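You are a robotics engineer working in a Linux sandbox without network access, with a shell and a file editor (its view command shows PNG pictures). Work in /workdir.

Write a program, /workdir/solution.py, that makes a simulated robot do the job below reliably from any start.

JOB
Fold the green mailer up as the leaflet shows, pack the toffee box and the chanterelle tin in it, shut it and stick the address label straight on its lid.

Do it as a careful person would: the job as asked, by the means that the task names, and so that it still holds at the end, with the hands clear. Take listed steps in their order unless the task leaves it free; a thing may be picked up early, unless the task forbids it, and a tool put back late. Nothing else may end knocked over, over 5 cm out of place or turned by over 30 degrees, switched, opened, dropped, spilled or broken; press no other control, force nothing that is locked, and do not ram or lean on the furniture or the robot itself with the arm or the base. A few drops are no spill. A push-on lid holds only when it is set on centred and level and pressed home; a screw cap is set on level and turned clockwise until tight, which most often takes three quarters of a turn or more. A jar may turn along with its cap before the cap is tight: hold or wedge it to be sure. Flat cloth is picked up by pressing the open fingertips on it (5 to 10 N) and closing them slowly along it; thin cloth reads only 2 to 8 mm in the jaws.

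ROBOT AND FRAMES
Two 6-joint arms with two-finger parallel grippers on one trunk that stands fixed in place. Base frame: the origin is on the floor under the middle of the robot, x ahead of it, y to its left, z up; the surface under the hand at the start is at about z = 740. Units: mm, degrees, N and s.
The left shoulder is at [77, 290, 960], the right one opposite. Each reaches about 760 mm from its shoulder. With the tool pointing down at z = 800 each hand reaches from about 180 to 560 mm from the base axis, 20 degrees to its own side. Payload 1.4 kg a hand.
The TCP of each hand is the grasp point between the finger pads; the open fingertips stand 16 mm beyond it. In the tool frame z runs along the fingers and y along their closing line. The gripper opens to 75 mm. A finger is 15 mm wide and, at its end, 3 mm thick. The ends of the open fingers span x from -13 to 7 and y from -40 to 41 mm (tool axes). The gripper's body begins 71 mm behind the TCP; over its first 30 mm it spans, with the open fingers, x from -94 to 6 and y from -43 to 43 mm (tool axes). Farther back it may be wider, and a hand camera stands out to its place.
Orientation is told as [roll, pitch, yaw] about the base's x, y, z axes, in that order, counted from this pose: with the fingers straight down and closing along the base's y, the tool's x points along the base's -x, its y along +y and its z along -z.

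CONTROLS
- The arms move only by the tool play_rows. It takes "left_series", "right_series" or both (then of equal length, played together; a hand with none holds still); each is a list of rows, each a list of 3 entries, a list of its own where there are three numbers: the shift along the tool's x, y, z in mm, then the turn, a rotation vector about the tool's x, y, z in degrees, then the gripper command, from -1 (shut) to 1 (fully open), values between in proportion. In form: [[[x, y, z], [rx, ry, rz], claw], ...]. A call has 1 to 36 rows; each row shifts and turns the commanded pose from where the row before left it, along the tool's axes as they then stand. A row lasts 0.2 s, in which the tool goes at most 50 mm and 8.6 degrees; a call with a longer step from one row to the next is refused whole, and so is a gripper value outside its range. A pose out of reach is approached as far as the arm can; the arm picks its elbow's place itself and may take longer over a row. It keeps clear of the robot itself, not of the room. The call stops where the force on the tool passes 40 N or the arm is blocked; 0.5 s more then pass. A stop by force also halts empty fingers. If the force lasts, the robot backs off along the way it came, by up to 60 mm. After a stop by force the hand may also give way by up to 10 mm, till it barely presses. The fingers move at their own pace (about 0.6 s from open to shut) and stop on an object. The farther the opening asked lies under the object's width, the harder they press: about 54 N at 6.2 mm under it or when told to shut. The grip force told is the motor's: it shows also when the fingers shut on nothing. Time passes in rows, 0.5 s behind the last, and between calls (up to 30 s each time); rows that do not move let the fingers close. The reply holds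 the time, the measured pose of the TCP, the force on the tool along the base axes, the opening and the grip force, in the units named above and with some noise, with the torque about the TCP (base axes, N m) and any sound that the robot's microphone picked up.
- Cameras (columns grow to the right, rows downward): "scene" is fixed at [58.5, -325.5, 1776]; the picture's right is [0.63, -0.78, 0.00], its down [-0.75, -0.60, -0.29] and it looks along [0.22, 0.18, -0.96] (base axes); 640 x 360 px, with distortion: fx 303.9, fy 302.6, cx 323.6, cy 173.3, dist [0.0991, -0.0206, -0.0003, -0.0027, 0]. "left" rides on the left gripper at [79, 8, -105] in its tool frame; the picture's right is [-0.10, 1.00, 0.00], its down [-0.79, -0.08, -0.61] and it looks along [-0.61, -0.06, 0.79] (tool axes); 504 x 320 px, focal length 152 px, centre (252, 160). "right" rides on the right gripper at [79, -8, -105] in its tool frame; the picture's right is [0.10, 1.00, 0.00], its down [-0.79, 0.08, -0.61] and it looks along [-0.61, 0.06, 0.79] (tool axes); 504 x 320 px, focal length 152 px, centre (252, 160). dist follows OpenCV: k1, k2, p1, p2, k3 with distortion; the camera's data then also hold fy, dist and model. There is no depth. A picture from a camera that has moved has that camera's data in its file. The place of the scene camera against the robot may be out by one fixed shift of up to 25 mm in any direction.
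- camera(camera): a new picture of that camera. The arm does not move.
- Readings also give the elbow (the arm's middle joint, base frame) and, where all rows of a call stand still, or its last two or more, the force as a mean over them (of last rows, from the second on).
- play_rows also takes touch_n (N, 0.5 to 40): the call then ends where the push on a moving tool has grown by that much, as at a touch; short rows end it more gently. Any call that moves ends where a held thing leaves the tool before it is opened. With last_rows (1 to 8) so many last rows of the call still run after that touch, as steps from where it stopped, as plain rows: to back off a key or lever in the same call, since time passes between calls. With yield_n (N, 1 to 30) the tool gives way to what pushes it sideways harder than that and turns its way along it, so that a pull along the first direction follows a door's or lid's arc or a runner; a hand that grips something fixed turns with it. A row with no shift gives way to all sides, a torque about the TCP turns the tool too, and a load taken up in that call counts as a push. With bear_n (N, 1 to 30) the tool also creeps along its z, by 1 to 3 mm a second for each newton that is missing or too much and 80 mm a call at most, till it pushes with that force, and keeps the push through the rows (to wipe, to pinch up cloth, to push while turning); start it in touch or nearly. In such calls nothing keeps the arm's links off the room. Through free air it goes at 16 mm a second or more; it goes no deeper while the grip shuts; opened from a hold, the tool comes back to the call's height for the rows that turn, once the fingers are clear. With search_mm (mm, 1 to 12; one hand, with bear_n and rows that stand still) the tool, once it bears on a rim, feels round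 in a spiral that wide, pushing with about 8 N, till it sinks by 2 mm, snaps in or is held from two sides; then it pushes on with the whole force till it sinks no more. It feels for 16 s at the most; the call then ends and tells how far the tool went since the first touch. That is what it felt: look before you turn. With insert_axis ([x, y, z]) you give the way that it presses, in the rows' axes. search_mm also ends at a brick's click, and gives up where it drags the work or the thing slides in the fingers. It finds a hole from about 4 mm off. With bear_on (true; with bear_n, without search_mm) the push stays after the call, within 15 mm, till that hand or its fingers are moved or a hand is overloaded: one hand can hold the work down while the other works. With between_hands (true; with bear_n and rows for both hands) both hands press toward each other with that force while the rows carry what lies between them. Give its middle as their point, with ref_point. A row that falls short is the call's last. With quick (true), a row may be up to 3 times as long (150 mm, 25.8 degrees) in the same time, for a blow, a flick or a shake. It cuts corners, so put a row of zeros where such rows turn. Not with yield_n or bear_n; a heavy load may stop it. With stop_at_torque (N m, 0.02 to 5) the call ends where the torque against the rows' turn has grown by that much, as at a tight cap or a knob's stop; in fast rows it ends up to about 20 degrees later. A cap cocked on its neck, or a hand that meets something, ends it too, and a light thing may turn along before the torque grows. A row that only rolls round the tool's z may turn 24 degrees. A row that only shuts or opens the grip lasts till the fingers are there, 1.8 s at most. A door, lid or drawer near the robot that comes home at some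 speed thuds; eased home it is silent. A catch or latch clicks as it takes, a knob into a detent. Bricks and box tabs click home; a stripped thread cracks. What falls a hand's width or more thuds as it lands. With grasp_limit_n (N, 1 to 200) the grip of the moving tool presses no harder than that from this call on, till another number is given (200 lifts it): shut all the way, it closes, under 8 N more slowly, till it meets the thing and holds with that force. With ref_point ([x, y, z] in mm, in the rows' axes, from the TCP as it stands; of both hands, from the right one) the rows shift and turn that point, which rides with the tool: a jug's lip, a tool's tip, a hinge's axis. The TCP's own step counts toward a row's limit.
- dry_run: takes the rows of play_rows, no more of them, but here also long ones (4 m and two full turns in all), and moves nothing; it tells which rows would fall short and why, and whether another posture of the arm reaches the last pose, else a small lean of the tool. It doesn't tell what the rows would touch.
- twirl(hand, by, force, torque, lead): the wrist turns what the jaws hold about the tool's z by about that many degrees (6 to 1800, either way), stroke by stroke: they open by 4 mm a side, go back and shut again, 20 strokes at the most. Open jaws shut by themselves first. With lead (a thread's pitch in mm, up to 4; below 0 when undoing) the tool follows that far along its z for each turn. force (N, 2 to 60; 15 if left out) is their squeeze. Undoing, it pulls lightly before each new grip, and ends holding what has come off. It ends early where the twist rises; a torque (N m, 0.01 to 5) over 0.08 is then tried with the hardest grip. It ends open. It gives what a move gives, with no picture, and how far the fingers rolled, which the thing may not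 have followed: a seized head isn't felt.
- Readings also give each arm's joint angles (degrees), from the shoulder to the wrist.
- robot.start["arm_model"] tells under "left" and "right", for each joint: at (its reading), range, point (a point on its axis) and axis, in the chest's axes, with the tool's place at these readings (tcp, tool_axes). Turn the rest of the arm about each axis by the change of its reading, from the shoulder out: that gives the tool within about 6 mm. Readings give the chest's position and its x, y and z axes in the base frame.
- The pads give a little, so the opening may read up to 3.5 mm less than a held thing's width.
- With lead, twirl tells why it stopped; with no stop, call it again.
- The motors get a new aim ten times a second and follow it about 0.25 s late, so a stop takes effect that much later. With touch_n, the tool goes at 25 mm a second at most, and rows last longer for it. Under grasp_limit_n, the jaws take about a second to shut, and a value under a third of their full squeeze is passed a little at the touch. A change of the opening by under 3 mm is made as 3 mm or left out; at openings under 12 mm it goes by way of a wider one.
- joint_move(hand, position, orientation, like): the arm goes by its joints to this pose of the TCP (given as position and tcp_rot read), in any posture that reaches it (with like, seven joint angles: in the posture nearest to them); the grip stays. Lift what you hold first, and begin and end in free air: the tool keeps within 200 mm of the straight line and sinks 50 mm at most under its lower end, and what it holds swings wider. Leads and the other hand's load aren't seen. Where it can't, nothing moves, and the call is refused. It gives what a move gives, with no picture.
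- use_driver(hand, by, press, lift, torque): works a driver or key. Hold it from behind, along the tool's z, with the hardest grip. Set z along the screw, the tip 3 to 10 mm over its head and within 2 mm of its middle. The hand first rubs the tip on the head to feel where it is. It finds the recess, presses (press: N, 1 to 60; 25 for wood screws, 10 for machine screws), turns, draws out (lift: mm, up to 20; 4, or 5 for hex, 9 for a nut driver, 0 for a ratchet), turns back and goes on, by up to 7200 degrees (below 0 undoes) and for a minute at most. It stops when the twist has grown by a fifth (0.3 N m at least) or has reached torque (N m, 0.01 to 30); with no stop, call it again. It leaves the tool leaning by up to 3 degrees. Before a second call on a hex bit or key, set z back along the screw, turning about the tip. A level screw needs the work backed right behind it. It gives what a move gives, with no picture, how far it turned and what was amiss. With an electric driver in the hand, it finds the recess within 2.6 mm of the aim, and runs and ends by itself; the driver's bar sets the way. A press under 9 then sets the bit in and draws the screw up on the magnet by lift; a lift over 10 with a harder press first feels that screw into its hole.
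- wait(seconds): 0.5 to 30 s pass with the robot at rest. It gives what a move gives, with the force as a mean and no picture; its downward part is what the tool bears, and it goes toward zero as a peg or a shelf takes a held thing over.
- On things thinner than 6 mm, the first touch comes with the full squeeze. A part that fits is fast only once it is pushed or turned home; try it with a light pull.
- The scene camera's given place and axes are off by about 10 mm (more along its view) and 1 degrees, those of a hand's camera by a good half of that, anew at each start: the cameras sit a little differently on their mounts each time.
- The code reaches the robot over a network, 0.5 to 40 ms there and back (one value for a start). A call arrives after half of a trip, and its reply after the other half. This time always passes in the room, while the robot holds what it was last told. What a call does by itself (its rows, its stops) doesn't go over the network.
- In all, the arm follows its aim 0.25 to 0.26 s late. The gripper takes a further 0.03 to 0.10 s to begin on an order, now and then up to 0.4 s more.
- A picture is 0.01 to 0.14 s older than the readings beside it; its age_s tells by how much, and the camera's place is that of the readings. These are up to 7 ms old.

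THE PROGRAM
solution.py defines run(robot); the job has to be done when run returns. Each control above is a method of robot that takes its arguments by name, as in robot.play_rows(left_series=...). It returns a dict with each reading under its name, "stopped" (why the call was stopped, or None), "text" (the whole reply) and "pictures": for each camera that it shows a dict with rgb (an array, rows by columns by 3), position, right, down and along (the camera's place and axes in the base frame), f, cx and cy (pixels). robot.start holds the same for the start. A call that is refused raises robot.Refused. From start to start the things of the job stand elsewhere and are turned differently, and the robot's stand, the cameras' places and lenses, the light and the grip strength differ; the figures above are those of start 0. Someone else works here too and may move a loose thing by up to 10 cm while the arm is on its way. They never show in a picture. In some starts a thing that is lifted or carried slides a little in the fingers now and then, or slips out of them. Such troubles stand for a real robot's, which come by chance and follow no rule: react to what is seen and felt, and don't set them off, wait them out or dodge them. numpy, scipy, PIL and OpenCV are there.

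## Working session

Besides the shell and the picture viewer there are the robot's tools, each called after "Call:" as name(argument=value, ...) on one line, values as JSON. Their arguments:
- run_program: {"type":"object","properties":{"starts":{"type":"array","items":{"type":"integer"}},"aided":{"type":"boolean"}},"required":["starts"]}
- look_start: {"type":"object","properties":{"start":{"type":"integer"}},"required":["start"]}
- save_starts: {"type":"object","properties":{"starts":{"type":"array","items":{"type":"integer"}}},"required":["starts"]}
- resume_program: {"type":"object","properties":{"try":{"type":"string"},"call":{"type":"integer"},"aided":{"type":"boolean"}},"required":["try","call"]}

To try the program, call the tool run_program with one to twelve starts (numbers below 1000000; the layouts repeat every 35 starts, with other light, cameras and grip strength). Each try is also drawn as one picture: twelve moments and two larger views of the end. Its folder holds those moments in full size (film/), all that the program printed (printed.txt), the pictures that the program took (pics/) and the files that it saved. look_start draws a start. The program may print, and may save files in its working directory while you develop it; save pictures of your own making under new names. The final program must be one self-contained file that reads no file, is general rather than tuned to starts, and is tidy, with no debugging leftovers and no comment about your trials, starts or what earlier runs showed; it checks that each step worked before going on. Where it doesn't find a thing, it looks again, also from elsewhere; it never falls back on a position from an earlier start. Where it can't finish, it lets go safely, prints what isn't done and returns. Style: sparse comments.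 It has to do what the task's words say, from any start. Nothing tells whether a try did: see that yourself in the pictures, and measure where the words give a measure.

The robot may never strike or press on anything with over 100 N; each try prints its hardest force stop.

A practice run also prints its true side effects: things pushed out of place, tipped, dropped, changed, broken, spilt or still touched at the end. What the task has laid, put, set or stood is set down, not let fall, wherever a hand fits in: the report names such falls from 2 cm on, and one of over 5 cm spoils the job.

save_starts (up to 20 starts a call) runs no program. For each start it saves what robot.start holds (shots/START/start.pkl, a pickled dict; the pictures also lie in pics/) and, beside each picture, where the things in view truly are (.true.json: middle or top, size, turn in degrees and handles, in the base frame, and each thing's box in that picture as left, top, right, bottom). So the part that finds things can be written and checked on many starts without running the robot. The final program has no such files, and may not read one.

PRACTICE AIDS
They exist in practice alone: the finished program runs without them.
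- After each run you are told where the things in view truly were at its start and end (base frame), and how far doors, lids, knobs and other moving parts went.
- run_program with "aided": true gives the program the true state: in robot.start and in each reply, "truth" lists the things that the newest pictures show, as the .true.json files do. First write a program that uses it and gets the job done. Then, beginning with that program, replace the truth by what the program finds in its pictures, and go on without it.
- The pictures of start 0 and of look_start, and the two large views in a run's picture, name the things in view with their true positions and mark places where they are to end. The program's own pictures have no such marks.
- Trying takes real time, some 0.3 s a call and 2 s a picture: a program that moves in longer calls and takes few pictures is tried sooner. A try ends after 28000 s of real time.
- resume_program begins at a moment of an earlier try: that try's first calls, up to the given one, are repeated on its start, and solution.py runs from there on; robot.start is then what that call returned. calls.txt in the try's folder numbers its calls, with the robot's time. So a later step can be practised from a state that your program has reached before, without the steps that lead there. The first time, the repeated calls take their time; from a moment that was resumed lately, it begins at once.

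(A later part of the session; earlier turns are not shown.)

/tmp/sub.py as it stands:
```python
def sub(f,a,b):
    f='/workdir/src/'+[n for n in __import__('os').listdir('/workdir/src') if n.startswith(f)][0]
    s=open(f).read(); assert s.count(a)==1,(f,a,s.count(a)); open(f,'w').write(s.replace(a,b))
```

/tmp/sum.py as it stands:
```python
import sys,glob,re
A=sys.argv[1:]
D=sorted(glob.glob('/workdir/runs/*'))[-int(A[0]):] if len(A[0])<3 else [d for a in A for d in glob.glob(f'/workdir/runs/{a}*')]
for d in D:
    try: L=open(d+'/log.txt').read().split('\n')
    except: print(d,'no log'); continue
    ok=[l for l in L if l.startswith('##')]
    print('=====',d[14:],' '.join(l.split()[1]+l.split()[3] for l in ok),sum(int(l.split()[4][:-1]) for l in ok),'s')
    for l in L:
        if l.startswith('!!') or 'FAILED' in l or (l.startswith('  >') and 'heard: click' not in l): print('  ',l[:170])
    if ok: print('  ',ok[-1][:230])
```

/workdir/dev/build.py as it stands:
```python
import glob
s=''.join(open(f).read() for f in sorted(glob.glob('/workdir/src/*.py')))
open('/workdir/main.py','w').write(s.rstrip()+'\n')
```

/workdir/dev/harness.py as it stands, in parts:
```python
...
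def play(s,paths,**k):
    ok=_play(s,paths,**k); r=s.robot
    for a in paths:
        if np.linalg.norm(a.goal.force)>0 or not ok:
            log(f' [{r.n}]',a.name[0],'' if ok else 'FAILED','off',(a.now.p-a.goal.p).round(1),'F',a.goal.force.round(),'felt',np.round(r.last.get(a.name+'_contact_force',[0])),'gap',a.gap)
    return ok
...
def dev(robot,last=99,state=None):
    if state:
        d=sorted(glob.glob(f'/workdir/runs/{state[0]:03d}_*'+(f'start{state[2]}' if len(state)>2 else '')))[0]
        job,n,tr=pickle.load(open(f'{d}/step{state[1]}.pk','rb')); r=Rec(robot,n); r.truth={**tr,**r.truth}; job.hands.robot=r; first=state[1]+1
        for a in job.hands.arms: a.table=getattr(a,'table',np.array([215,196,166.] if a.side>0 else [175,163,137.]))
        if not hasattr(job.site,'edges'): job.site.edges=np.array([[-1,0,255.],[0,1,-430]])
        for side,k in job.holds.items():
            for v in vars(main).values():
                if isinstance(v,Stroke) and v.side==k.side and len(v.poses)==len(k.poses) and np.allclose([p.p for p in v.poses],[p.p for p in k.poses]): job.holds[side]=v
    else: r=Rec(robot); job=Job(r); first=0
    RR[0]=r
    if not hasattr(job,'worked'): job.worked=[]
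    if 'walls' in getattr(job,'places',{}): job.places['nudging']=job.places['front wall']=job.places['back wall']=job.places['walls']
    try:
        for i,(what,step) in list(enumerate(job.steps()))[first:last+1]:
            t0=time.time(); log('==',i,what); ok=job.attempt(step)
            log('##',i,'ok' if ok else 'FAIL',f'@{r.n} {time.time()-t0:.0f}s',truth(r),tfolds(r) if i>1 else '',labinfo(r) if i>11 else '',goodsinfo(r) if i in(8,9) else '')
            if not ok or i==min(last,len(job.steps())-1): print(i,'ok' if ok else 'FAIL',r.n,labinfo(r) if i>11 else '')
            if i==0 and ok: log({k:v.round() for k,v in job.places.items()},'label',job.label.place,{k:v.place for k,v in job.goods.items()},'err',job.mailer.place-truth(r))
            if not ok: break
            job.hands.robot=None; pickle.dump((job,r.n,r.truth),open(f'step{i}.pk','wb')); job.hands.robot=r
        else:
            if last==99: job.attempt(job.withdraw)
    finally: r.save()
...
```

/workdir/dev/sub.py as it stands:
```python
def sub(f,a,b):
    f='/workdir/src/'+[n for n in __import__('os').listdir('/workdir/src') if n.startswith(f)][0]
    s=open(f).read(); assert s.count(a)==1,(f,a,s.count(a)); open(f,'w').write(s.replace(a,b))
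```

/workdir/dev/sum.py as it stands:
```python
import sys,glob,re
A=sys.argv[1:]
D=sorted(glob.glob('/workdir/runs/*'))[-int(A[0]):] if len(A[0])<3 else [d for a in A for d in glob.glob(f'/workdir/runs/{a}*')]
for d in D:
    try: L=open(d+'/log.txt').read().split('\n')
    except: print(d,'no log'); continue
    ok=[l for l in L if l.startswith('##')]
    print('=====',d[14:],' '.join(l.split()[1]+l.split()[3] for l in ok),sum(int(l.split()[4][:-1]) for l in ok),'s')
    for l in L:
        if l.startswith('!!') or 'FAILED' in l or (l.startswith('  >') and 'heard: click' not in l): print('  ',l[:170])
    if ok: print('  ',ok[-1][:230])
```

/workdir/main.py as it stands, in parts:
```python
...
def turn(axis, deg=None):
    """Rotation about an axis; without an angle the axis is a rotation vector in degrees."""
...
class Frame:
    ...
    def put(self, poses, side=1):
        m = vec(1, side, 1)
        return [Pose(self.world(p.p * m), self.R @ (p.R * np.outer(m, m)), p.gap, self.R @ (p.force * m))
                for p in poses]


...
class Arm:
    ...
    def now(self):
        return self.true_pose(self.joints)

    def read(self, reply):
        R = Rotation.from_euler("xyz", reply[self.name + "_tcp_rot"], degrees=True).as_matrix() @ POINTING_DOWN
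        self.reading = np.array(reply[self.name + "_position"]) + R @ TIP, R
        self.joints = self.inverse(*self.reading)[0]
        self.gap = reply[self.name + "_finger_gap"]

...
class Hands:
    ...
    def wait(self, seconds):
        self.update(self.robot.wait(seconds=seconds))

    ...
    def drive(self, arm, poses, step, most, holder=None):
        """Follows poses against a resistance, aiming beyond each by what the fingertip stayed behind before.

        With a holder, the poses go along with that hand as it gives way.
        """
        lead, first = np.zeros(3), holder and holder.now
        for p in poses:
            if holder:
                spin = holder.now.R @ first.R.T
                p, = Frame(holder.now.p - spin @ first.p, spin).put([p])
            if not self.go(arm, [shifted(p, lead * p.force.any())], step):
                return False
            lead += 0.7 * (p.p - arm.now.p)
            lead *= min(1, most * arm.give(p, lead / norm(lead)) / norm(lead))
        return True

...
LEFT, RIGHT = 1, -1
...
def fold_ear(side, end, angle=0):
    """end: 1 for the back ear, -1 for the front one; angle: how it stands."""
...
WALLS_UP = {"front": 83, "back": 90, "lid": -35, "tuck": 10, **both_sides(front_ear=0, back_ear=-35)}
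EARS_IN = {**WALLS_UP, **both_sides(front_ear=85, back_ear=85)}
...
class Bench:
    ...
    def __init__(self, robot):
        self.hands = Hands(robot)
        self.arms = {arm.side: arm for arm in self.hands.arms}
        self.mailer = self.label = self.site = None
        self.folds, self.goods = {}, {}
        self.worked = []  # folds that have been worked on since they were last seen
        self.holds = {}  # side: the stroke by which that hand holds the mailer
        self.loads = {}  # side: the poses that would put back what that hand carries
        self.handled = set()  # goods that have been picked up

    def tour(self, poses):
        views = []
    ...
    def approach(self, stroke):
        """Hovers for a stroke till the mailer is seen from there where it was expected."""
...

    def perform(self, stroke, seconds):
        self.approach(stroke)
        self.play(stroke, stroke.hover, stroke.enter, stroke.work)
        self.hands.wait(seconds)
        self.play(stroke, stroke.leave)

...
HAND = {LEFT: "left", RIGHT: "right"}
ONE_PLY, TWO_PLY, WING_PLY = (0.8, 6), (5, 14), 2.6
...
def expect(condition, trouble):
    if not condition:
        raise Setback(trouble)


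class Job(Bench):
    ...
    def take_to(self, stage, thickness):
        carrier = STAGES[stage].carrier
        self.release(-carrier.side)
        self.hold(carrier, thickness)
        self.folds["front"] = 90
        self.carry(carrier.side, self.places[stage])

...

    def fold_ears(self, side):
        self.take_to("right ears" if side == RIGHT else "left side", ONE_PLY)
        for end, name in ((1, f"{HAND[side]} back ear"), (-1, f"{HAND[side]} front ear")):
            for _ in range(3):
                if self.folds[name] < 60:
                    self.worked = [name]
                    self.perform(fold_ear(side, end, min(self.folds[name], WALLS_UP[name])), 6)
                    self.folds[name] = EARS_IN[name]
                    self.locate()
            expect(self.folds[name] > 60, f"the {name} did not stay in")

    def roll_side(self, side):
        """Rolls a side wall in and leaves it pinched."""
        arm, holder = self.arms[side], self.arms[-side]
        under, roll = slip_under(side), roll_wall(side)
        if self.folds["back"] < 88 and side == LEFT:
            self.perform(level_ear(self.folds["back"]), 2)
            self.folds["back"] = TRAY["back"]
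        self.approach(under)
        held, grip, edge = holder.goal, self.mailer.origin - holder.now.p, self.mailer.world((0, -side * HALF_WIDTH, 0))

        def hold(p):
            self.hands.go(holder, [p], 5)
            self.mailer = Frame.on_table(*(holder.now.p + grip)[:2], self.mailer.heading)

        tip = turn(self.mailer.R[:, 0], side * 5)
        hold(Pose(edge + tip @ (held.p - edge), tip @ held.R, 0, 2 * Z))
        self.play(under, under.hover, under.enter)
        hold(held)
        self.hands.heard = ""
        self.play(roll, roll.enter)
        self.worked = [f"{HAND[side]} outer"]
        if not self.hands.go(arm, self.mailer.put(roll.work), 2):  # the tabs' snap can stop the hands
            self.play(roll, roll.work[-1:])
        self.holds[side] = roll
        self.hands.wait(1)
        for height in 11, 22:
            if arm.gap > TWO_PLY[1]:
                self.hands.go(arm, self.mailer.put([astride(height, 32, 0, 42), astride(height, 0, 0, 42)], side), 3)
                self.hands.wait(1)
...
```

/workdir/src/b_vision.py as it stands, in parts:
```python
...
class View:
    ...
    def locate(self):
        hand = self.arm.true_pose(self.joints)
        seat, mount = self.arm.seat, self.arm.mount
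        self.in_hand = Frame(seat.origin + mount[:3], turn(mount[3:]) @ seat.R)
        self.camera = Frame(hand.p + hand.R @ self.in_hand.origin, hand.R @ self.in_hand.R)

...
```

```bash
cd /workdir; cat > /tmp/e.py <<'E'
exec(open('/tmp/sub.py').read())
sub('a','''    def read(self, reply):
''','''    def motion(self, first):
        """What takes things that were held at a former pose along with the hand."""
        spin = self.now.R @ first.R.T
        return Frame(self.now.p - spin @ first.p, spin)

    def read(self, reply):
''')
sub('a','''                spin = holder.now.R @ first.R.T
                p, = Frame(holder.now.p - spin @ first.p, spin).put([p])
''','''                p, = holder.motion(first).put([p])
''')
sub('e','''    def perform(self, stroke, seconds):
        self.approach(stroke)
        self.play(stroke, stroke.hover, stroke.enter, stroke.work)
        self.hands.wait(seconds)
''','''    def perform(self, stroke, seconds, holder=None):
        """With a holder, the hand makes up in the end for what that one gave way."""
        self.approach(stroke)
        first = holder and holder.now
        self.play(stroke, stroke.hover, stroke.enter, stroke.work)
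        if holder:
            self.play(stroke, self.mailer.put(stroke.work[-1:]), frame=holder.motion(first))
        self.hands.wait(seconds)
''')
sub('f','''    def fold_ears(self, side):
        self.take_to("right ears" if side == RIGHT else "left side", ONE_PLY)
        for end, name in ((1, f"{HAND[side]} back ear"), (-1, f"{HAND[side]} front ear")):
            for _ in range(3):
                if self.folds[name] < 60:
                    self.worked = [name]
                    self.perform(fold_ear(side, end, min(self.folds[name], WALLS_UP[name])), 6)
                    self.folds[name] = EARS_IN[name]
                    self.locate()
            expect(self.folds[name] > 60, f"the {name} did not stay in")
''','''    def fold_ears(self, side):
        self.take_to("right ears" if side == RIGHT else "left side", ONE_PLY)
        self.press_ears(side, 60)

    def press_ears(self, side, below):
        """Folds in those ears of one side that stand at less than this angle."""
        for end, name in ((1, f"{HAND[side]} back ear"), (-1, f"{HAND[side]} front ear")):
            for least in below, 60, 60:
                if self.folds[name] < least:
                    self.worked = [name]
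                    self.perform(fold_ear(side, end, min(self.folds[name], WALLS_UP[name])), 6, self.arms[-side])
                    self.folds[name] = EARS_IN[name]
                    self.locate()
            expect(self.folds[name] > 60, f"the {name} did not stay in")
''')
sub('f','''        if self.folds["back"] < 88 and side == LEFT:
''','''        if side in self.rolled:  # an ear that stands out blocks the wall
            self.press_ears(side, 180)
        if self.folds["back"] < 88 and side == LEFT:
''')
sub('f','''        tip = turn(self.mailer.R[:, 0], side * 5)
''','''        tip = turn(self.mailer.R[:, 0], 5 if side == LEFT else -8)
''')
sub('f','''        self.hands.heard = ""
''','''        self.hands.heard = ""
        self.rolled.add(side)
''')
sub('e','''        self.handled = set()  # goods that have been picked up
''','''        self.handled = set()  # goods that have been picked up
        self.rolled = set()  # sides whose wall has been worked on
''')
E
python3 /tmp/e.py; python3 dev/build.py; sed -i "s/    if not hasattr(job,'worked'): job.worked=\[\]/    if not hasattr(job,'rolled'): job.rolled=set()/" dev/harness.py; python3 /tmp/dry.py 24 2>&1 | tail -5 | cut -c1-250
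```

```text
   slide cha [513. 121.] [465. 375.]
   shove [386. -65.   0.] [386. -80.  15.]
24 near 264: 1@8/2s 2@29/4s 3@53/0s 4@67/0s 5@82/0s 6@92/0s 7@106/0s 8@119/0s 9@131/0s 10@175/0s 11@193/0s 12@208/1s 13@216/0s [(386, -65, 90), (386, -65, 90), (386, -65, 90), (386, -35, 15)] [40, 40, 40, 40, 40, 40, 40, 40, 40] (25, -90) legs [16, 8
```

```bash
cd /workdir; cat > /tmp/e.py <<'E'
exec(open('/tmp/sub.py').read())
sub('f','''        if side in self.rolled:  # an ear that stands out blocks the wall
''','''        if side in self.rolled and self.folds.get(f"{HAND[side]} outer", 0) < 25:  # an ear may be blocking the wall
''')
E
python3 /tmp/e.py; python3 dev/build.py; cp -r src /tmp/src_102
```

```text
(no output)
```

Call:
run_program(starts=[59,39,41,44,46,62,64,56], aided=true)

```text
start 59: the program ran to its end; ended at 786 s after 362 calls; force stops 1, the hardest at 41 N; side effects: none; picture: runs/102_start59/film.png
truly, at the start (base frame, mm): green mailer middle [354.0, -96.0, 741.0], turned -92.0 degrees; toffee box middle [631.0, 183.0, 749.0], turned -8.0 degrees; green mailer inside top [358.0, -96.0, 743.0], turned -92.0 degrees; chanterelle tin middle [513.0, 121.0, 749.0], turned 71.0 degrees; address label middle [553.0, -372.0, 815.0], turned -72.0 degrees; green mailer right front ear middle [265.0, -208.0, 741.0], turned to -0.0 degrees (shut 90.0, open 0.0); green mailer front wall middle [267.0, -93.0, 741.0], turned to -0.0 degrees (shut 90.0, open 0.0); green mailer right outer wall middle [350.0, -220.0, 741.0], turned to -0.0 degrees (shut 90.0, open 0.0); green mailer right wall top middle [349.0, -254.0, 741.0], turned to 0.0 degrees (shut 90.0, open 0.0); green mailer right inner wall middle [348.0, -287.0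, 741.0], turned to 0.0 degrees (shut 90.0, open 0.0); green mailer right back ear middle [436.0, -214.0, 741.0], turned to 0.0 degrees (shut 90.0, open 0.0); green mailer back wall middle [441.0, -99.0, 741.0], turned to -0.0 degrees (shut 90.0, open 0.0); green mailer left front ear middle [272.0, 21.0, 741.0], turned to -0.0 degrees (shut 90.0, open 0.0); green mailer left outer wall middle [358.0, 28.0, 741.0], turned to -0.0 degrees (shut 90.0, open 0.0); green mailer left wall top middle [359.0, 62.0, 741.0], turned to 0.0 degrees (shut 90.0, open 0.0); green mailer left back ear middle [443.0, 16.0, 741.0], turned to 0.0 degrees (shut 90.0, open 0.0)
truly, at the end (base frame, mm): address label middle [393.0, -90.0, 803.0], turned -75.0 degrees; green mailer left wall top middle [364.0, 14.0, 803.0], turned to 88.6 degrees (shut 90.0, open 0.0); green mailer right wall top middle [412.0, -160.0, 802.0], turned to 91.2 degrees (shut 90.0, open 0.0); green mailer left outer wall middle [363.0, 17.0, 772.0], turned to 89.5 degrees (shut 90.0, open 0.0); green mailer left inner wall middle [365.0, 11.0, 773.0], turned to 90.7 degrees (shut 90.0, open 0.0); green mailer right outer wall middle [413.0, -163.0, 772.0], turned to 89.5 degrees (shut 90.0, open 0.0); green mailer right inner wall middle [411.0, -156.0, 772.0], turned to 88.2 degrees (shut 90.0, open 0.0); green mailer front wall middle [333.0, -88.0, 772.0], turned to 89.4 degrees (shut 90.0, open 0.0); green mailer lid middle [389.0, -73.0, 800.0], turned to 91.4 degrees (shut 90.0, open 0.0); label feeder middle [578.0, -364.0, 777.0], turned -72.0 degrees; flower wreath middle [460.0, -623.0, 818.0], turned -90.0 degrees
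truly, parts that move: green mailer right front ear turns from 90 (shut) to 0 (open) degrees: -0 at the start, -20 to 135.2 on the way, 89.5 at the end; green mailer front wall turns from 90 (shut) to 0 (open) degrees: -0 at the start, -0 to 143.6 on the way, 89.4 at the end; green mailer right outer wall turns from 90 (shut) to 0 (open) degrees: -0 at the start, -0 to 90.4 on the way, 89.5 at the end; green mailer right wall top turns from 90 (shut) to 0 (open) degrees: 0 at the start, 0 to 92.2 on the way, 91.2 at the end; green mailer right inner wall turns from 90 (shut) to 0 (open) degrees: 0 at the start, 0 to 103.8 on the way, 88.2 at the end; green mailer right back ear turns from 90 (shut) to 0 (open) degrees: 0 at the start, -69.2 to 144.9 on the way, 89.5 at the end; green mailer back wall turns from 90 (shut) to 0 (open) degrees: -0 at the start, -0 to 158.1 on the way, 91 at the end; green mailer left front ear turns from 90 (shut) to 0 (open) degrees: -0 at the start, -20 to 137.5 on the way, 89.5 at the end
13 ok 356 label [  0. -18.  63.] 0.0 [801.0, 805.0] lid 91.4

start 39: the program ran to its end; ended at 790 s after 363 calls; force stops 0; side effects: none; picture: runs/102_start39/film.png
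truly, at the start (base frame, mm): green mailer middle [455.0, 11.0, 741.0], turned -105.0 degrees; toffee box middle [608.0, 248.0, 749.0], turned -173.0 degrees; green mailer inside top [459.0, 10.0, 743.0], turned -105.0 degrees; chanterelle tin middle [395.0, 333.0, 749.0], turned -52.0 degrees; address label middle [598.0, -357.0, 815.0], turned -74.0 degrees; green mailer left front ear middle [401.0, 144.0, 741.0], turned to -0.0 degrees (shut 90.0, open 0.0); green mailer left wall top middle [495.0, 163.0, 741.0], turned to 0.0 degrees (shut 90.0, open 0.0); green mailer left outer wall middle [486.0, 131.0, 741.0], turned to -0.0 degrees (shut 90.0, open 0.0); green mailer left inner wall middle [504.0, 196.0, 741.0], turned to 0.0 degrees (shut 90.0, open 0.0); green mailer right front ear middle [343.0, -78.0, 741.0], turned to -0.0 degrees (shut 90.0, open 0.0); green mailer front wall middle [371.0, 33.0, 741.0], turned to 0.0 degrees (shut 90.0, open 0.0); green mailer right wall top middle [415.0, -142.0, 741.0], turned to 0.0 degrees (shut 90.0, open 0.0); green mailer right inner wall middle [406.0, -174.0, 741.0], turned to 0.0 degrees (shut 90.0, open 0.0); green mailer right outer wall middle [423.0, -109.0, 741.0], turned to -0.0 degrees (shut 90.0, open 0.0); green mailer left back ear middle [567.0, 100.0, 741.0], turned to 0.0 degrees (shut 90.0, open 0.0); green mailer right back ear middle [508.0, -122.0, 741.0], turned to 0.0 degrees (shut 90.0, open 0.0)
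truly, at the end (base frame, mm): address label middle [412.0, -100.0, 803.0], turned -78.0 degrees; green mailer left wall top middle [389.0, 1.0, 803.0], turned to 90.3 degrees (shut 90.0, open 0.0); green mailer left outer wall middle [389.0, 4.0, 772.0], turned to 89.5 degrees (shut 90.0, open 0.0); green mailer right wall top middle [428.0, -175.0, 802.0], turned to 91.3 degrees (shut 90.0, open 0.0); green mailer left inner wall middle [390.0, -3.0, 772.0], turned to 89.1 degrees (shut 90.0, open 0.0); green mailer right outer wall middle [429.0, -178.0, 772.0], turned to 89.6 degrees (shut 90.0, open 0.0); green mailer right inner wall middle [427.0, -171.0, 772.0], turned to 88.0 degrees (shut 90.0, open 0.0); green mailer front wall middle [353.0, -99.0, 772.0], turned to 89.5 degrees (shut 90.0, open 0.0); green mailer lid middle [409.0, -87.0, 800.0], turned to 91.5 degrees (shut 90.0, open 0.0); label feeder middle [623.0, -350.0, 777.0], turned -74.0 degrees; flower wreath middle [510.0, -623.0, 818.0], turned -90.0 degrees
truly, parts that move: green mailer left front ear turns from 90 (shut) to 0 (open) degrees: -0 at the start, -16.2 to 137.4 on the way, 89.5 at the end; green mailer left wall top turns from 90 (shut) to 0 (open) degrees: 0 at the start, 0 to 93.3 on the way, 90.3 at the end; green mailer left outer wall turns from 90 (shut) to 0 (open) degrees: -0 at the start, -0.4 to 90.4 on the way, 89.5 at the end; green mailer left inner wall turns from 90 (shut) to 0 (open) degrees: 0 at the start, 0 to 102 on the way, 89.1 at the end; green mailer right front ear turns from 90 (shut) to 0 (open) degrees: -0 at the start, -16.2 to 132.8 on the way, 89.5 at the end; green mailer front wall turns from 90 (shut) to 0 (open) degrees: 0 at the start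, 0 to 142.3 on the way, 89.5 at the end; green mailer right wall top turns from 90 (shut) to 0 (open) degrees: 0 at the start, -0.3 to 92.3 on the way, 91.3 at the end; green mailer right inner wall turns from 90 (shut) to 0 (open) degrees: 0 at the start, 0 to 106.9 on the way, 88 at the end
13 ok 357 label [  0. -13.  63.] 0.0 [801.0, 805.0] lid 91.5

start 41: the program ran to its end; ended at 780 s after 362 calls; force stops 0; side effects: none; picture: runs/102_start41/film.png
truly, at the start (base frame, mm): green mailer middle [507.0, 142.0, 741.0], turned -164.0 degrees; toffee box middle [558.0, 404.0, 749.0], turned -133.0 degrees; green mailer inside top [508.0, 138.0, 743.0], turned -164.0 degrees; chanterelle tin middle [369.0, 421.0, 749.0], turned -119.0 degrees; address label middle [399.0, -291.0, 815.0], turned -70.0 degrees; green mailer right front ear middle [373.0, 192.0, 741.0], turned to -0.0 degrees (shut 90.0, open 0.0); green mailer front wall middle [483.0, 225.0, 741.0], turned to 0.0 degrees (shut 90.0, open 0.0); green mailer right inner wall middle [324.0, 88.0, 741.0], turned to 0.0 degrees (shut 90.0, open 0.0); green mailer right back ear middle [421.0, 27.0, 741.0], turned to 0.0 degrees (shut 90.0, open 0.0); green mailer right wall top middle [356.0, 98.0, 741.0], turned to 0.0 degrees (shut 90.0, open 0.0); green mailer right outer wall middle [388.0, 107.0, 741.0], turned to -0.0 degrees (shut 90.0, open 0.0); green mailer right lid wing middle [455.0, -54.0, 741.0], turned to 0.0 degrees (shut 90.0, open 0.0); label feeder middle [423.0, -282.0, 777.0], turned -70.0 degrees; green mailer left front ear middle [594.0, 256.0, 741.0], turned to -0.0 degrees (shut 90.0, open 0.0); green mailer back wall middle [531.0, 58.0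, 741.0], turned to -0.0 degrees (shut 90.0, open 0.0); green mailer lid middle [555.0, -24.0, 741.0], turned to -0.0 degrees (shut 90.0, open 0.0)
truly, at the end (base frame, mm): address label middle [408.0, -35.0, 803.0], turned -88.0 degrees; green mailer right wall top middle [394.0, -102.0, 802.0], turned to 90.6 degrees (shut 90.0, open 0.0); green mailer left wall top middle [377.0, 77.0, 803.0], turned to 90.4 degrees (shut 90.0, open 0.0); label feeder middle [423.0, -282.0, 777.0], turned -70.0 degrees; green mailer right outer wall middle [394.0, -105.0, 772.0], turned to 89.5 degrees (shut 90.0, open 0.0); green mailer left outer wall middle [376.0, 81.0, 772.0], turned to 89.5 degrees (shut 90.0, open 0.0); green mailer right inner wall middle [393.0, -98.0, 772.0], turned to 88.8 degrees (shut 90.0, open 0.0); green mailer left inner wall middle [377.0, 74.0, 772.0], turned to 88.9 degrees (shut 90.0, open 0.0); green mailer lid middle [385.0, -12.0, 800.0], turned to 91.3 degrees (shut 90.0, open 0.0); green mailer front wall middle [328.0, -18.0, 772.0], turned to 89.3 degrees (shut 90.0, open 0.0); flower wreath middle [460.0, -473.0, 818.0], turned -90.0 degrees
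truly, parts that move: green mailer right front ear turns from 90 (shut) to 0 (open) degrees: -0 at the start, -18.5 to 136.8 on the way, 89.5 at the end; green mailer front wall turns from 90 (shut) to 0 (open) degrees: 0 at the start, 0 to 143.1 on the way, 89.3 at the end; green mailer right inner wall turns from 90 (shut) to 0 (open) degrees: 0 at the start, 0 to 103.9 on the way, 88.8 at the end; green mailer right back ear turns from 90 (shut) to 0 (open) degrees: 0 at the start, -72.9 to 145.2 on the way, 89.5 at the end; green mailer right wall top turns from 90 (shut) to 0 (open) degrees: 0 at the start, -0.3 to 91.1 on the way, 90.6 at the end; green mailer right outer wall turns from 90 (shut) to 0 (open) degrees: -0 at the start, -0.1 to 90.4 on the way, 89.5 at the end; green mailer right lid wing turns from 90 (shut) to 0 (open) degrees: 0 at the start, -0.8 to 172 on the way, 99.1 at the end; green mailer left front ear turns from 90 (shut) to 0 (open) degrees: -0 at the start, -18.5 to 138.2 on the way, 89.5 at the end
13 ok 356 label [ 21. -25.  63.] -3.0 [800.0, 806.0] lid 91.3

start 44: the program ran to its end; ended at 775 s after 360 calls; force stops 0; side effects: none; picture: runs/102_start44/film.png
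truly, at the start (base frame, mm): green mailer middle [406.0, 167.0, 741.0], turned -58.0 degrees; toffee box middle [448.0, 443.0, 749.0], turned -116.0 degrees; green mailer inside top [409.0, 169.0, 743.0], turned -58.0 degrees; chanterelle tin middle [265.0, 455.0, 749.0], turned -108.0 degrees; address label middle [361.0, -348.0, 815.0], turned -53.0 degrees; green mailer right front ear middle [394.0, 24.0, 741.0], turned to -0.0 degrees (shut 90.0, open 0.0); green mailer front wall middle [332.0, 121.0, 741.0], turned to 0.0 degrees (shut 90.0, open 0.0); green mailer left inner wall middle [304.0, 329.0, 741.0], turned to 0.0 degrees (shut 90.0, open 0.0); green mailer left wall top middle [322.0, 300.0, 741.0], turned to 0.0 degrees (shut 90.0, open 0.0); green mailer right outer wall middle [472.0, 61.0, 741.0], turned to -0.0 degrees (shut 90.0, open 0.0); green mailer left front ear middle [272.0, 219.0, 741.0], turned to -0.0 degrees (shut 90.0, open 0.0); green mailer left outer wall middle [340.0, 272.0, 741.0], turned to -0.0 degrees (shut 90.0, open 0.0); green mailer right wall top middle [489.0, 33.0, 741.0], turned to 0.0 degrees (shut 90.0, open 0.0); green mailer left back ear middle [418.0, 309.0, 741.0], turned to 0.0 degrees (shut 90.0, open 0.0); green mailer right inner wall middle [507.0, 5.0, 741.0], turned to 0.0 degrees (shut 90.0, open 0.0); green mailer left lid wing middle [497.0, 347.0, 741.0], turned to 0.0 degrees (shut 90.0, open 0.0)
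truly, at the end (base frame, mm): address label middle [395.0, -88.0, 803.0], turned -75.0 degrees; label feeder middle [381.0, -332.0, 777.0], turned -53.0 degrees; green mailer left wall top middle [367.0, 15.0, 803.0], turned to 88.8 degrees (shut 90.0, open 0.0); green mailer left outer wall middle [367.0, 18.0, 772.0], turned to 89.5 degrees (shut 90.0, open 0.0); green mailer right wall top middle [417.0, -158.0, 803.0], turned to 89.6 degrees (shut 90.0, open 0.0); green mailer left inner wall middle [369.0, 12.0, 773.0], turned to 90.6 degrees (shut 90.0, open 0.0); green mailer right outer wall middle [418.0, -162.0, 772.0], turned to 89.5 degrees (shut 90.0, open 0.0); green mailer right inner wall middle [416.0, -155.0, 773.0], turned to 89.8 degrees (shut 90.0, open 0.0); green mailer front wall middle [337.0, -87.0, 772.0], turned to 89.5 degrees (shut 90.0, open 0.0); green mailer lid middle [393.0, -71.0, 800.0], turned to 91.5 degrees (shut 90.0, open 0.0)
truly, parts that move: green mailer right front ear turns from 90 (shut) to 0 (open) degrees: -0 at the start, -10.7 to 138.1 on the way, 89.5 at the end; green mailer front wall turns from 90 (shut) to 0 (open) degrees: 0 at the start, 0 to 140.1 on the way, 89.5 at the end; green mailer left inner wall turns from 90 (shut) to 0 (open) degrees: 0 at the start, 0 to 108.7 on the way, 90.6 at the end; green mailer left wall top turns from 90 (shut) to 0 (open) degrees: 0 at the start, 0 to 91.8 on the way, 88.8 at the end; green mailer right outer wall turns from 90 (shut) to 0 (open) degrees: -0 at the start, -0 to 90.4 on the way, 89.5 at the end; green mailer left front ear turns from 90 (shut) to 0 (open) degrees: -0 at the start, -10.7 to 139.3 on the way, 89.5 at the end; green mailer left outer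 wall turns from 90 (shut) to 0 (open) degrees: -0 at the start, -0 to 90.4 on the way, 89.5 at the end; green mailer right wall top turns from 90 (shut) to 0 (open) degrees: 0 at the start, -0.2 to 90.4 on the way, 89.6 at the end
13 ok 354 label [ -2. -16.  63.] -1.0 [801.0, 805.0] lid 91.5

start 46: the program ran to its end; ended at 358 s after 185 calls; force stops 0; side effects: parcel is still touched; parcel front is still touched; picture: runs/102_start46/film.png
truly, at the start (base frame, mm): green mailer middle [368.0, -53.0, 741.0], turned -170.0 degrees; toffee box middle [458.0, 122.0, 749.0], turned -166.0 degrees; green mailer inside top [369.0, -57.0, 743.0], turned -170.0 degrees; chanterelle tin middle [310.0, 124.0, 749.0], turned -162.0 degrees; address label middle [299.0, -443.0, 815.0], turned -107.0 degrees; green mailer right front ear middle [239.0, 10.0, 741.0], turned to -0.0 degrees (shut 90.0, open 0.0); green mailer front wall middle [352.0, 32.0, 741.0], turned to 0.0 degrees (shut 90.0, open 0.0); green mailer right outer wall middle [246.0, -76.0, 741.0], turned to -0.0 degrees (shut 90.0, open 0.0); green mailer right lid wing middle [297.0, -243.0, 741.0], turned to 0.0 degrees (shut 90.0, open 0.0); green mailer lid middle [399.0, -223.0, 741.0], turned to -0.0 degrees (shut 90.0, open 0.0); green mailer right wall top middle [213.0, -82.0, 741.0], turned to -0.0 degrees (shut 90.0, open 0.0); green mailer back wall middle [384.0, -139.0, 741.0], turned to -0.0 degrees (shut 90.0, open 0.0); green mailer right back ear middle [271.0, -158.0, 741.0], turned to 0.0 degrees (shut 90.0, open 0.0); green mailer right inner wall middle [180.0, -88.0, 741.0], turned to -0.0 degrees (shut 90.0, open 0.0); green mailer tuck flap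 middle [414.0, -303.0, 741.0], turned to -0.0 degrees (shut 90.0, open 0.0); green mailer left front ear middle [465.0, 52.0, 741.0], turned to -0.0 degrees (shut 90.0, open 0.0)
truly, at the end (base frame, mm): green mailer middle [363.0, -51.0, 741.0], turned 12.0 degrees; toffee box middle [480.0, 307.0, 749.0], turned -166.0 degrees; green mailer inside top [362.0, -47.0, 743.0], turned 12.0 degrees; chanterelle tin middle [320.0, 354.0, 749.0], turned -164.0 degrees; address label middle [299.0, -443.0, 815.0], turned -107.0 degrees; green mailer front wall middle [376.0, -112.0, 771.0], turned to 79.4 degrees (shut 90.0, open 0.0); green mailer tuck flap middle [312.0, 196.0, 752.0], turned to 21.9 degrees (shut 90.0, open 0.0); green mailer left front ear middle [263.0, -135.0, 770.0], turned to -0.7 degrees (shut 90.0, open 0.0); green mailer left outer wall middle [242.0, -76.0, 741.0], turned to 0.0 degrees (shut 90.0, open 0.0); green mailer back wall middle [346.0, 34.0, 741.0], turned to -0.0 degrees (shut 90.0, open 0.0); green mailer left wall top middle [209.0, -83.0, 742.0], turned to 0.1 degrees (shut 90.0, open 0.0); green mailer left back ear middle [233.0, 9.0, 742.0], turned to 0.2 degrees (shut 90.0, open 0.0); green mailer lid middle [328.0, 118.0, 742.0], turned to 0.0 degrees (shut 90.0, open 0.0); green mailer right front ear middle [488.0, -89.0, 770.0], turned to -0.7 degrees (shut 90.0, open 0.0); green mailer right outer wall middle [485.0, -26.0, 741.0], turned to 0.0 degrees (shut 90.0, open 0.0); green mailer left lid wing middle [226.0, 97.0, 742.0], turned to 0.3 degrees (shut 90.0, open 0.0)
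truly, parts that move: green mailer right front ear turns from 90 (shut) to 0 (open) degrees: -0 at the start, -11 to 0.1 on the way, -0.7 at the end; green mailer front wall turns from 90 (shut) to 0 (open) degrees: 0 at the start, 0 to 140.2 on the way, 79.4 at the end; green mailer right outer wall turns from 90 (shut) to 0 (open) degrees: -0 at the start, -0.1 to -0 on the way, 0 at the end; green mailer right lid wing turns from 90 (shut) to 0 (open) degrees: 0 at the start, 0 to 0.1 on the way, 0.1 at the end; green mailer lid turns from 90 (shut) to 0 (open) degrees: -0 at the start, -0 to -0 on the way, 0 at the end; green mailer right wall top turns from 90 (shut) to 0 (open) degrees: -0 at the start, -0 to 0.9 on the way, 0.9 at the end; green mailer back wall turns from 90 (shut) to 0 (open) degrees: -0 at the start, -0 to -0 on the way, -0 at the end; green mailer right back ear turns from 90 (shut) to 0 (open) degrees: 0 at the start, 0 to 0.2 on the way, 0.2 at the end
3 FAIL 185

start 62: the program ran to its end; ended at 749 s after 336 calls; force stops 0; side effects: none; picture: runs/102_start62/film.png
truly, at the start (base frame, mm): green mailer middle [511.0, 55.0, 741.0], turned 41.0 degrees; toffee box middle [280.0, 425.0, 749.0], turned -58.0 degrees; green mailer inside top [508.0, 58.0, 743.0], turned 41.0 degrees; chanterelle tin middle [380.0, 470.0, 749.0], turned 103.0 degrees; address label middle [398.0, -362.0, 815.0], turned -126.0 degrees; green mailer tuck flap middle [343.0, 246.0, 741.0], turned to -0.0 degrees (shut 90.0, open 0.0); green mailer left inner wall middle [367.0, -71.0, 741.0], turned to 0.0 degrees (shut 90.0, open 0.0); green mailer lid middle [397.0, 184.0, 741.0], turned to -0.0 degrees (shut 90.0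, open 0.0); green mailer left wall top middle [392.0, -49.0, 741.0], turned to 0.0 degrees (shut 90.0, open 0.0); green mailer left back ear middle [368.0, 43.0, 741.0], turned to 0.0 degrees (shut 90.0, open 0.0); green mailer left lid wing middle [318.0, 116.0, 741.0], turned to 0.0 degrees (shut 90.0, open 0.0); green mailer left outer wall middle [418.0, -27.0, 741.0], turned to -0.0 degrees (shut 90.0, open 0.0); green mailer right lid wing middle [475.0, 254.0, 741.0], turned to 0.0 degrees (shut 90.0, open 0.0); green mailer back wall middle [453.0, 120.0, 741.0], turned to -0.0 degrees (shut 90.0, open 0.0); green mailer left front ear middle [481.0, -85.0, 741.0], turned to -0.0 degrees (shut 90.0, open 0.0); green mailer right back ear middle [541.0, 195.0, 741.0], turned to 0.0 degrees (shut 90.0, open 0.0)
truly, at the end (base frame, mm): address label middle [390.0, -31.0, 803.0], turned -85.0 degrees; green mailer left wall top middle [381.0, 77.0, 803.0], turned to 89.2 degrees (shut 90.0, open 0.0); green mailer right wall top middle [395.0, -103.0, 803.0], turned to 90.4 degrees (shut 90.0, open 0.0); green mailer left outer wall middle [381.0, 80.0, 772.0], turned to 89.5 degrees (shut 90.0, open 0.0); green mailer right outer wall middle [395.0, -106.0, 772.0], turned to 89.5 degrees (shut 90.0, open 0.0); green mailer left inner wall middle [381.0, 73.0, 773.0], turned to 90.1 degrees (shut 90.0, open 0.0); green mailer right inner wall middle [395.0, -99.0, 772.0], turned to 88.9 degrees (shut 90.0, open 0.0); label feeder middle [419.0, -377.0, 777.0], turned -126.0 degrees; green mailer lid middle [389.0, -13.0, 800.0], turned to 91.4 degrees (shut 90.0, open 0.0); green mailer front wall middle [331.0, -18.0, 772.0], turned to 89.3 degrees (shut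 90.0, open 0.0); flower wreath middle [410.0, -523.0, 818.0], turned -90.0 degrees; flower wreath middle [410.0, -637.0, 818.0], turned -90.0 degrees
truly, parts that move: green mailer tuck flap turns from 90 (shut) to 0 (open) degrees: -0 at the start, -0 to 115.4 on the way, 88.2 at the end; green mailer left inner wall turns from 90 (shut) to 0 (open) degrees: 0 at the start, 0 to 104.3 on the way, 90.1 at the end; green mailer lid turns from 90 (shut) to 0 (open) degrees: -0 at the start, -68.4 to 91.5 on the way, 91.4 at the end; green mailer left wall top turns from 90 (shut) to 0 (open) degrees: 0 at the start, 0 to 91.9 on the way, 89.2 at the end; green mailer left back ear turns from 90 (shut) to 0 (open) degrees: 0 at the start, -75.8 to 140.3 on the way, 89.5 at the end; green mailer left lid wing turns from 90 (shut) to 0 (open) degrees: 0 at the start, 0 to 172 on the way, 103.1 at the end; green mailer left outer wall turns from 90 (shut) to 0 (open) degrees: -0 at the start, -0 to 90.4 on the way, 89.5 at the end; green mailer right lid wing turns from 90 (shut) to 0 (open) degrees: 0 at the start, -0.8 to 172 on the way, 98.9 at the end
13 ok 330 label [  1. -18.  63.] 1.0 [801.0, 805.0] lid 91.4

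start 64: the program ran to its end; ended at 887 s after 417 calls; force stops 0; side effects: none; picture: runs/102_start64/film.png
truly, at the start (base frame, mm): green mailer middle [415.0, 198.0, 741.0], turned -130.0 degrees; toffee box middle [543.0, 460.0, 749.0], turned -8.0 degrees; green mailer inside top [418.0, 195.0, 743.0], turned -130.0 degrees; chanterelle tin middle [374.0, 446.0, 749.0], turned -122.0 degrees; address label middle [376.0, -217.0, 815.0], turned -92.0 degrees; green mailer right inner wall middle [292.0, 52.0, 741.0], turned to 0.0 degrees (shut 90.0, open 0.0); green mailer right wall top middle [313.0, 77.0, 741.0], turned to 0.0 degrees (shut 90.0, open 0.0); green mailer right outer wall middle [335.0, 103.0, 741.0], turned to -0.0 degrees (shut 90.0, open 0.0); green mailer right front ear middle [275.0, 165.0, 741.0], turned to -0.0 degrees (shut 90.0, open 0.0); green mailer right back ear middle [406.0, 55.0, 741.0], turned to 0.0 degrees (shut 90.0, open 0.0); green mailer left front ear middle [423.0, 341.0, 741.0], turned to -0.0 degrees (shut 90.0, open 0.0); green mailer front wall middle [348.0, 254.0, 741.0], turned to 0.0 degrees (shut 90.0, open 0.0); green mailer right lid wing middle [480.0, 6.0, 741.0], turned to 0.0 degrees (shut 90.0, open 0.0); green mailer left outer wall middle [495.0, 293.0, 741.0], turned to -0.0 degrees (shut 90.0, open 0.0); green mailer left wall top middle [517.0, 319.0, 741.0], turned to 0.0 degrees (shut 90.0, open 0.0); green mailer back wall middle [481.0, 142.0, 741.0], turned to -0.0 degrees (shut 90.0, open 0.0)
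truly, at the end (base frame, mm): green mailer middle [390.0, -21.0, 741.0], turned -83.0 degrees; toffee box middle [388.0, -24.0, 752.0], turned -83.0 degrees; chanterelle tin middle [390.0, -22.0, 770.0], turned 97.0 degrees; address label middle [376.0, -217.0, 815.0], turned -92.0 degrees; label feeder middle [402.0, -218.0, 777.0], turned -92.0 degrees; green mailer left wall top middle [379.0, 69.0, 803.0], turned to 88.5 degrees (shut 90.0, open 0.0); green mailer left lid wing middle [378.0, 55.0, 815.0], turned to 103.0 degrees (shut 90.0, open 0.0); green mailer right lid wing middle [396.0, -99.0, 815.0], turned to 99.1 degrees (shut 90.0, open 0.0); green mailer right wall top middle [400.0, -111.0, 803.0], turned to 89.9 degrees (shut 90.0, open 0.0); green mailer left outer wall middle [379.0, 72.0, 772.0], turned to 89.6 degrees (shut 90.0, open 0.0); green mailer tuck flap middle [328.0, -28.0, 859.0], turned to 43.2 degrees (shut 90.0, open 0.0); green mailer right outer wall middle [401.0, -114.0, 772.0], turned to 89.6 degrees (shut 90.0, open 0.0); green mailer right inner wall middle [400.0, -107.0, 773.0], turned to 89.4 degrees (shut 90.0, open 0.0); green mailer lid middle [400.0, -20.0, 833.0], turned to 55.4 degrees (shut 90.0, open 0.0); green mailer front wall middle [334.0, -28.0, 772.0], turned to 91.0 degrees (shut 90.0, open 0.0); peg dancer middle [320.0, -560.0, 766.0], turned -97.0 degrees
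truly, parts that move: green mailer right inner wall turns from 90 (shut) to 0 (open) degrees: 0 at the start, 0 to 107.7 on the way, 89.4 at the end; green mailer right wall top turns from 90 (shut) to 0 (open) degrees: 0 at the start, -0.3 to 90.5 on the way, 89.9 at the end; green mailer right outer wall turns from 90 (shut) to 0 (open) degrees: -0 at the start, -0.1 to 90.4 on the way, 89.6 at the end; green mailer right front ear turns from 90 (shut) to 0 (open) degrees: -0 at the start, -17.6 to 130.8 on the way, 89.5 at the end; green mailer right back ear turns from 90 (shut) to 0 (open) degrees: 0 at the start, -73.4 to 162.4 on the way, 89.5 at the end; green mailer left front ear turns from 90 (shut) to 0 (open) degrees: -0 at the start, -17.6 to 138.3 on the way, 89.5 at the end; green mailer front wall turns from 90 (shut) to 0 (open) degrees: 0 at the start, 0 to 142.8 on the way, 91 at the end; green mailer right lid wing turns from 90 (shut) to 0 (open) degrees: 0 at the start, -1.4 to 172 on the way, 99.1 at the end
11 FAIL 417

start 56: the program ran to its end; ended at 590 s after 277 calls; force stops 1, the hardest at 42 N; side effects: none; picture: runs/102_start56/film.png
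truly, at the start (base frame, mm): green mailer middle [396.0, 48.0, 741.0], turned 93.0 degrees; toffee box middle [487.0, 345.0, 749.0], turned 156.0 degrees; green mailer inside top [392.0, 48.0, 743.0], turned 93.0 degrees; chanterelle tin middle [318.0, 368.0, 749.0], turned 52.0 degrees; address label middle [234.0, -234.0, 815.0], turned -96.0 degrees; green mailer left back ear middle [316.0, -71.0, 741.0], turned to 0.0 degrees (shut 90.0, open 0.0); green mailer left lid wing middle [228.0, -66.0, 741.0], turned to 0.0 degrees (shut 90.0, open 0.0); green mailer back wall middle [308.0, 43.0, 741.0], turned to -0.0 degrees (shut 90.0, open 0.0); green mailer lid middle [223.0, 39.0, 741.0], turned to -0.0 degrees (shut 90.0, open 0.0); green mailer left outer wall middle [402.0, -76.0, 741.0], turned to -0.0 degrees (shut 90.0, open 0.0); green mailer tuck flap middle [142.0, 34.0, 741.0], turned to -0.0 degrees (shut 90.0, open 0.0); green mailer left wall top middle [404.0, -110.0, 741.0], turned to 0.0 degrees (shut 90.0, open 0.0); label feeder middle [260.0, -237.0, 777.0], turned -96.0 degrees; green mailer left inner wall middle [406.0, -143.0, 741.0], turned to 0.0 degrees (shut 90.0, open 0.0); green mailer right lid wing middle [217.0, 143.0, 741.0], turned to 0.0 degrees (shut 90.0, open 0.0); green mailer right inner wall middle [385.0, 239.0, 741.0], turned to 0.0 degrees (shut 90.0, open 0.0)
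truly, at the end (base frame, mm): green mailer middle [411.0, 38.0, 741.0], turned -89.0 degrees; toffee box middle [406.0, 41.0, 752.0], turned 90.0 degrees; green mailer inside top [415.0, 39.0, 743.0], turned -89.0 degrees; chanterelle tin middle [278.0, 456.0, 749.0], turned 51.0 degrees; address label middle [234.0, -234.0, 815.0], turned -96.0 degrees; label feeder middle [260.0, -237.0, 777.0], turned -96.0 degrees; green mailer left wall top middle [410.0, 129.0, 803.0], turned to 88.9 degrees (shut 90.0, open 0.0); green mailer right wall top middle [412.0, -52.0, 802.0], turned to 91.7 degrees (shut 90.0, open 0.0); green mailer right outer wall middle [412.0, -55.0, 772.0], turned to 89.5 degrees (shut 90.0, open 0.0); green mailer left outer wall middle [410.0, 132.0, 772.0], turned to 89.5 degrees (shut 90.0, open 0.0); green mailer left lid wing middle [503.0, 144.0, 845.0], turned to 0.2 degrees (shut 90.0, open 0.0); green mailer right inner wall middle [412.0, -48.0, 772.0], turned to 87.6 degrees (shut 90.0, open 0.0); green mailer left inner wall middle [410.0, 125.0, 773.0], turned to 90.4 degrees (shut 90.0, open 0.0); green mailer right lid wing middle [506.0, -65.0, 845.0], turned to 0.2 degrees (shut 90.0, open 0.0); green mailer front wall middle [354.0, 38.0, 772.0], turned to 89.0 degrees (shut 90.0, open 0.0); green mailer lid middle [504.0, 39.0, 844.0], turned to -39.5 degrees (shut 90.0, open 0.0)
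truly, parts that move: green mailer left back ear turns from 90 (shut) to 0 (open) degrees: 0 at the start, -69.2 to 135.9 on the way, 89.5 at the end; green mailer left lid wing turns from 90 (shut) to 0 (open) degrees: 0 at the start, 0 to 0.3 on the way, 0.2 at the end; green mailer back wall turns from 90 (shut) to 0 (open) degrees: -0 at the start, -0 to 158.2 on the way, 88.9 at the end; green mailer lid turns from 90 (shut) to 0 (open) degrees: -0 at the start, -71.9 to 6.2 on the way, -39.5 at the end; green mailer left outer wall turns from 90 (shut) to 0 (open) degrees: -0 at the start, -0 to 90.4 on the way, 89.5 at the end; green mailer tuck flap turns from 90 (shut) to 0 (open) degrees: -0 at the start, -0 to 27.8 on the way, 9.1 at the end; green mailer left wall top turns from 90 (shut) to 0 (open) degrees: 0 at the start, 0 to 92 on the way, 88.9 at the end; green mailer left inner wall turns from 90 (shut) to 0 (open) degrees: 0 at the start, 0 to 109.5 on the way, 90.4 at the end
9 FAIL 277
```

```bash
cd /workdir; python3 /tmp/sum.py 102 | grep -v 'held thing' | cut -c1-200
```

```text
===== 102_start41 0@27 1@41 2@87 3@122 4@142 5@163 6@188 7@214 8@231 9@246 10@300 11@329 12@345 13@356 1604 s
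   ## 13 ok @356 51s [385. -12.   5.] fr89 ba91 li91 tu88 lfe90 lbe90 lw103 lo90 lr90 li89 rfe90 rbe90 rw99 ro90 rr91 ri89 label [ 21. -25.  63.] -3.0 [800.0, 806.0] lid 91.3 
===== 102_start64 0@27 1@35 2@101 3@144 4@164 5@185 6@211 7@237 8@255 9@270 10@324 11@417 1801 s
     > 42 ['stopped in row 6 (right hand): the arm was blocked (hand on something outside); the commanded pose is now the measured one']
    [42] l FAILED off [22.8  8.1 -1.7] F [-2. -2. -8.] felt [4. 5. 8.] gap 0.0
    [42] r FAILED off [-118.9  -47.7    4. ] F [ 2.  2. -8.] felt [-1.  0. -1.] gap 0.0
   !! [42] Setback: the blank could not be moved.
   !! [351] Setback: the lid did not stay shut.
   !! [384] Setback: the lid did not stay shut.
   !! [417] Setback: the lid did not stay shut.
   ## 11 FAIL @417 340s [390. -21.   7.] fr91 ba90 li55 tu43 lfe90 lbe90 lw103 lo90 lr88 li91 rfe90 rbe90 rw99 ro90 rr90 ri89  
===== 102_start44 0@27 1@35 2@81 3@116 4@136 5@156 6@181 7@207 8@225 9@240 10@294 11@320 12@343 13@354 1682 s
   ## 13 ok @354 68s [392. -72.  16.] fr90 ba91 li92 tu88 lfe90 lbe90 lw103 lo90 lr89 li91 rfe90 rbe90 rw99 ro90 rr90 ri90 label [ -2. -16.  63.] -1.0 [801.0, 805.0] lid 91.5 
===== 102_start46 0@27 1@50 2@112 3@185 689 s
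     > 131 ["left hand out of reach, approached as far as the arm can: row 3 (row 3: the arm would meet the robot's body; short by 8.0 mm and 0.0 degrees)"]
    [131] l FAILED off [-50.7 239.7 -26.2] F [ 1. -6. -1.] felt [-1.  0.  1.] gap 0.0
   !! [131] Setback: the left hand was stopped.
     > 158 ["left hand out of reach, approached as far as the arm can: row 3 (row 3: the arm would meet the robot's body; short by 9.0 mm and 0.0 degrees)"]
    [158] l FAILED off [-51.3 239.7 -27.4] F [ 1. -6. -1.] felt [ 2.  1. -1.] gap 0.0
   !! [158] Setback: the left hand was stopped.
     > 185 ["left hand out of reach, approached as far as the arm can: row 3 (row 3: the arm would meet the robot's body; short by 5.0 mm and 0.0 degrees)"]
    [185] l FAILED off [-49.4 240.4 -29.2] F [ 1. -6. -1.] felt [-1.  0.  1.] gap 0.0
   !! [185] Setback: the left hand was stopped.
   ## 3 FAIL @185 229s [363. -51. 102.] fr79 tu22  
===== 102_start62 0@27 1@27 2@56 3@91 4@111 5@132 6@157 7@182 8@200 9@217 10@278 11@304 12@319 13@330 1625 s
   ## 13 ok @330 54s [388. -13.   4.] fr89 ba91 li91 tu88 lfe90 lbe90 lw103 lo90 lr89 li90 rfe90 rbe90 rw99 ro90 rr90 ri89 label [  1. -18.  63.] 1.0 [801.0, 805.0] lid 91.4 
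===== 102_start56 0@27 1@43 2@104 3@146 4@166 5@187 6@214 7@243 8@261 9@277 1227 s
     > 209 ['stopped in row 9 (left hand): the force on the tool passed its limit at 42 N (the readings are from after the stop); the commanded pose is now the measured one'
    [209] l FAILED off [ 4.7 -4.9  9.1] F [  0.   0. -14.] felt [-3.  2. 10.] gap 8.7
   !! [261] Setback: the chanterelle tin is out of reach.
   !! [269] Setback: the chanterelle tin is out of reach.
   !! [277] Setback: the chanterelle tin is out of reach.
   ## 9 FAIL @277 26s [411.  38.   1.] fr89 ba89 li-40 tu9 lfe90 lbe90 lo90 lr89 li90 rfe90 rbe90 ro90 rr92 ri88  tof[-5.  3. 12.]89 cha[-126.  420.    9.]50
===== 102_start39 0@27 1@34 2@71 3@106 4@126 5@147 6@172 7@198 8@216 9@243 10@296 11@323 12@346 13@357 1713 s
   ## 13 ok @357 68s [409. -87.  12.] fr90 ba91 li92 tu88 lfe90 lbe90 lw103 lo90 lr90 li89 rfe90 rbe90 rw100 ro90 rr91 ri88 label [  0. -13.  63.] 0.0 [801.0, 805.0] lid 91.5 
===== 102_start59 0@27 1@34 2@71 3@106 4@126 5@147 6@172 7@198 8@223 9@240 10@293 11@322 12@345 13@356 1690 s
     > 196 ['stopped in row 1 (right hand): the force on the tool passed its limit at 41 N (the readings are from after the stop); the commanded pose is now the measured one
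    [196] r FAILED off [ 3.5 -2.1 -4.1] F [0. 0. 0.] felt [-3. -1. 12.] gap 13.7
   ## 13 ok @356 68s [388. -73.  15.] fr89 ba91 li91 tu88 lfe90 lbe90 lw103 lo90 lr89 li91 rfe90 rbe90 rw99 ro90 rr91 ri88 label [  0. -18.  63.] 0.0 [801.0, 805.0] lid 91.4 
```

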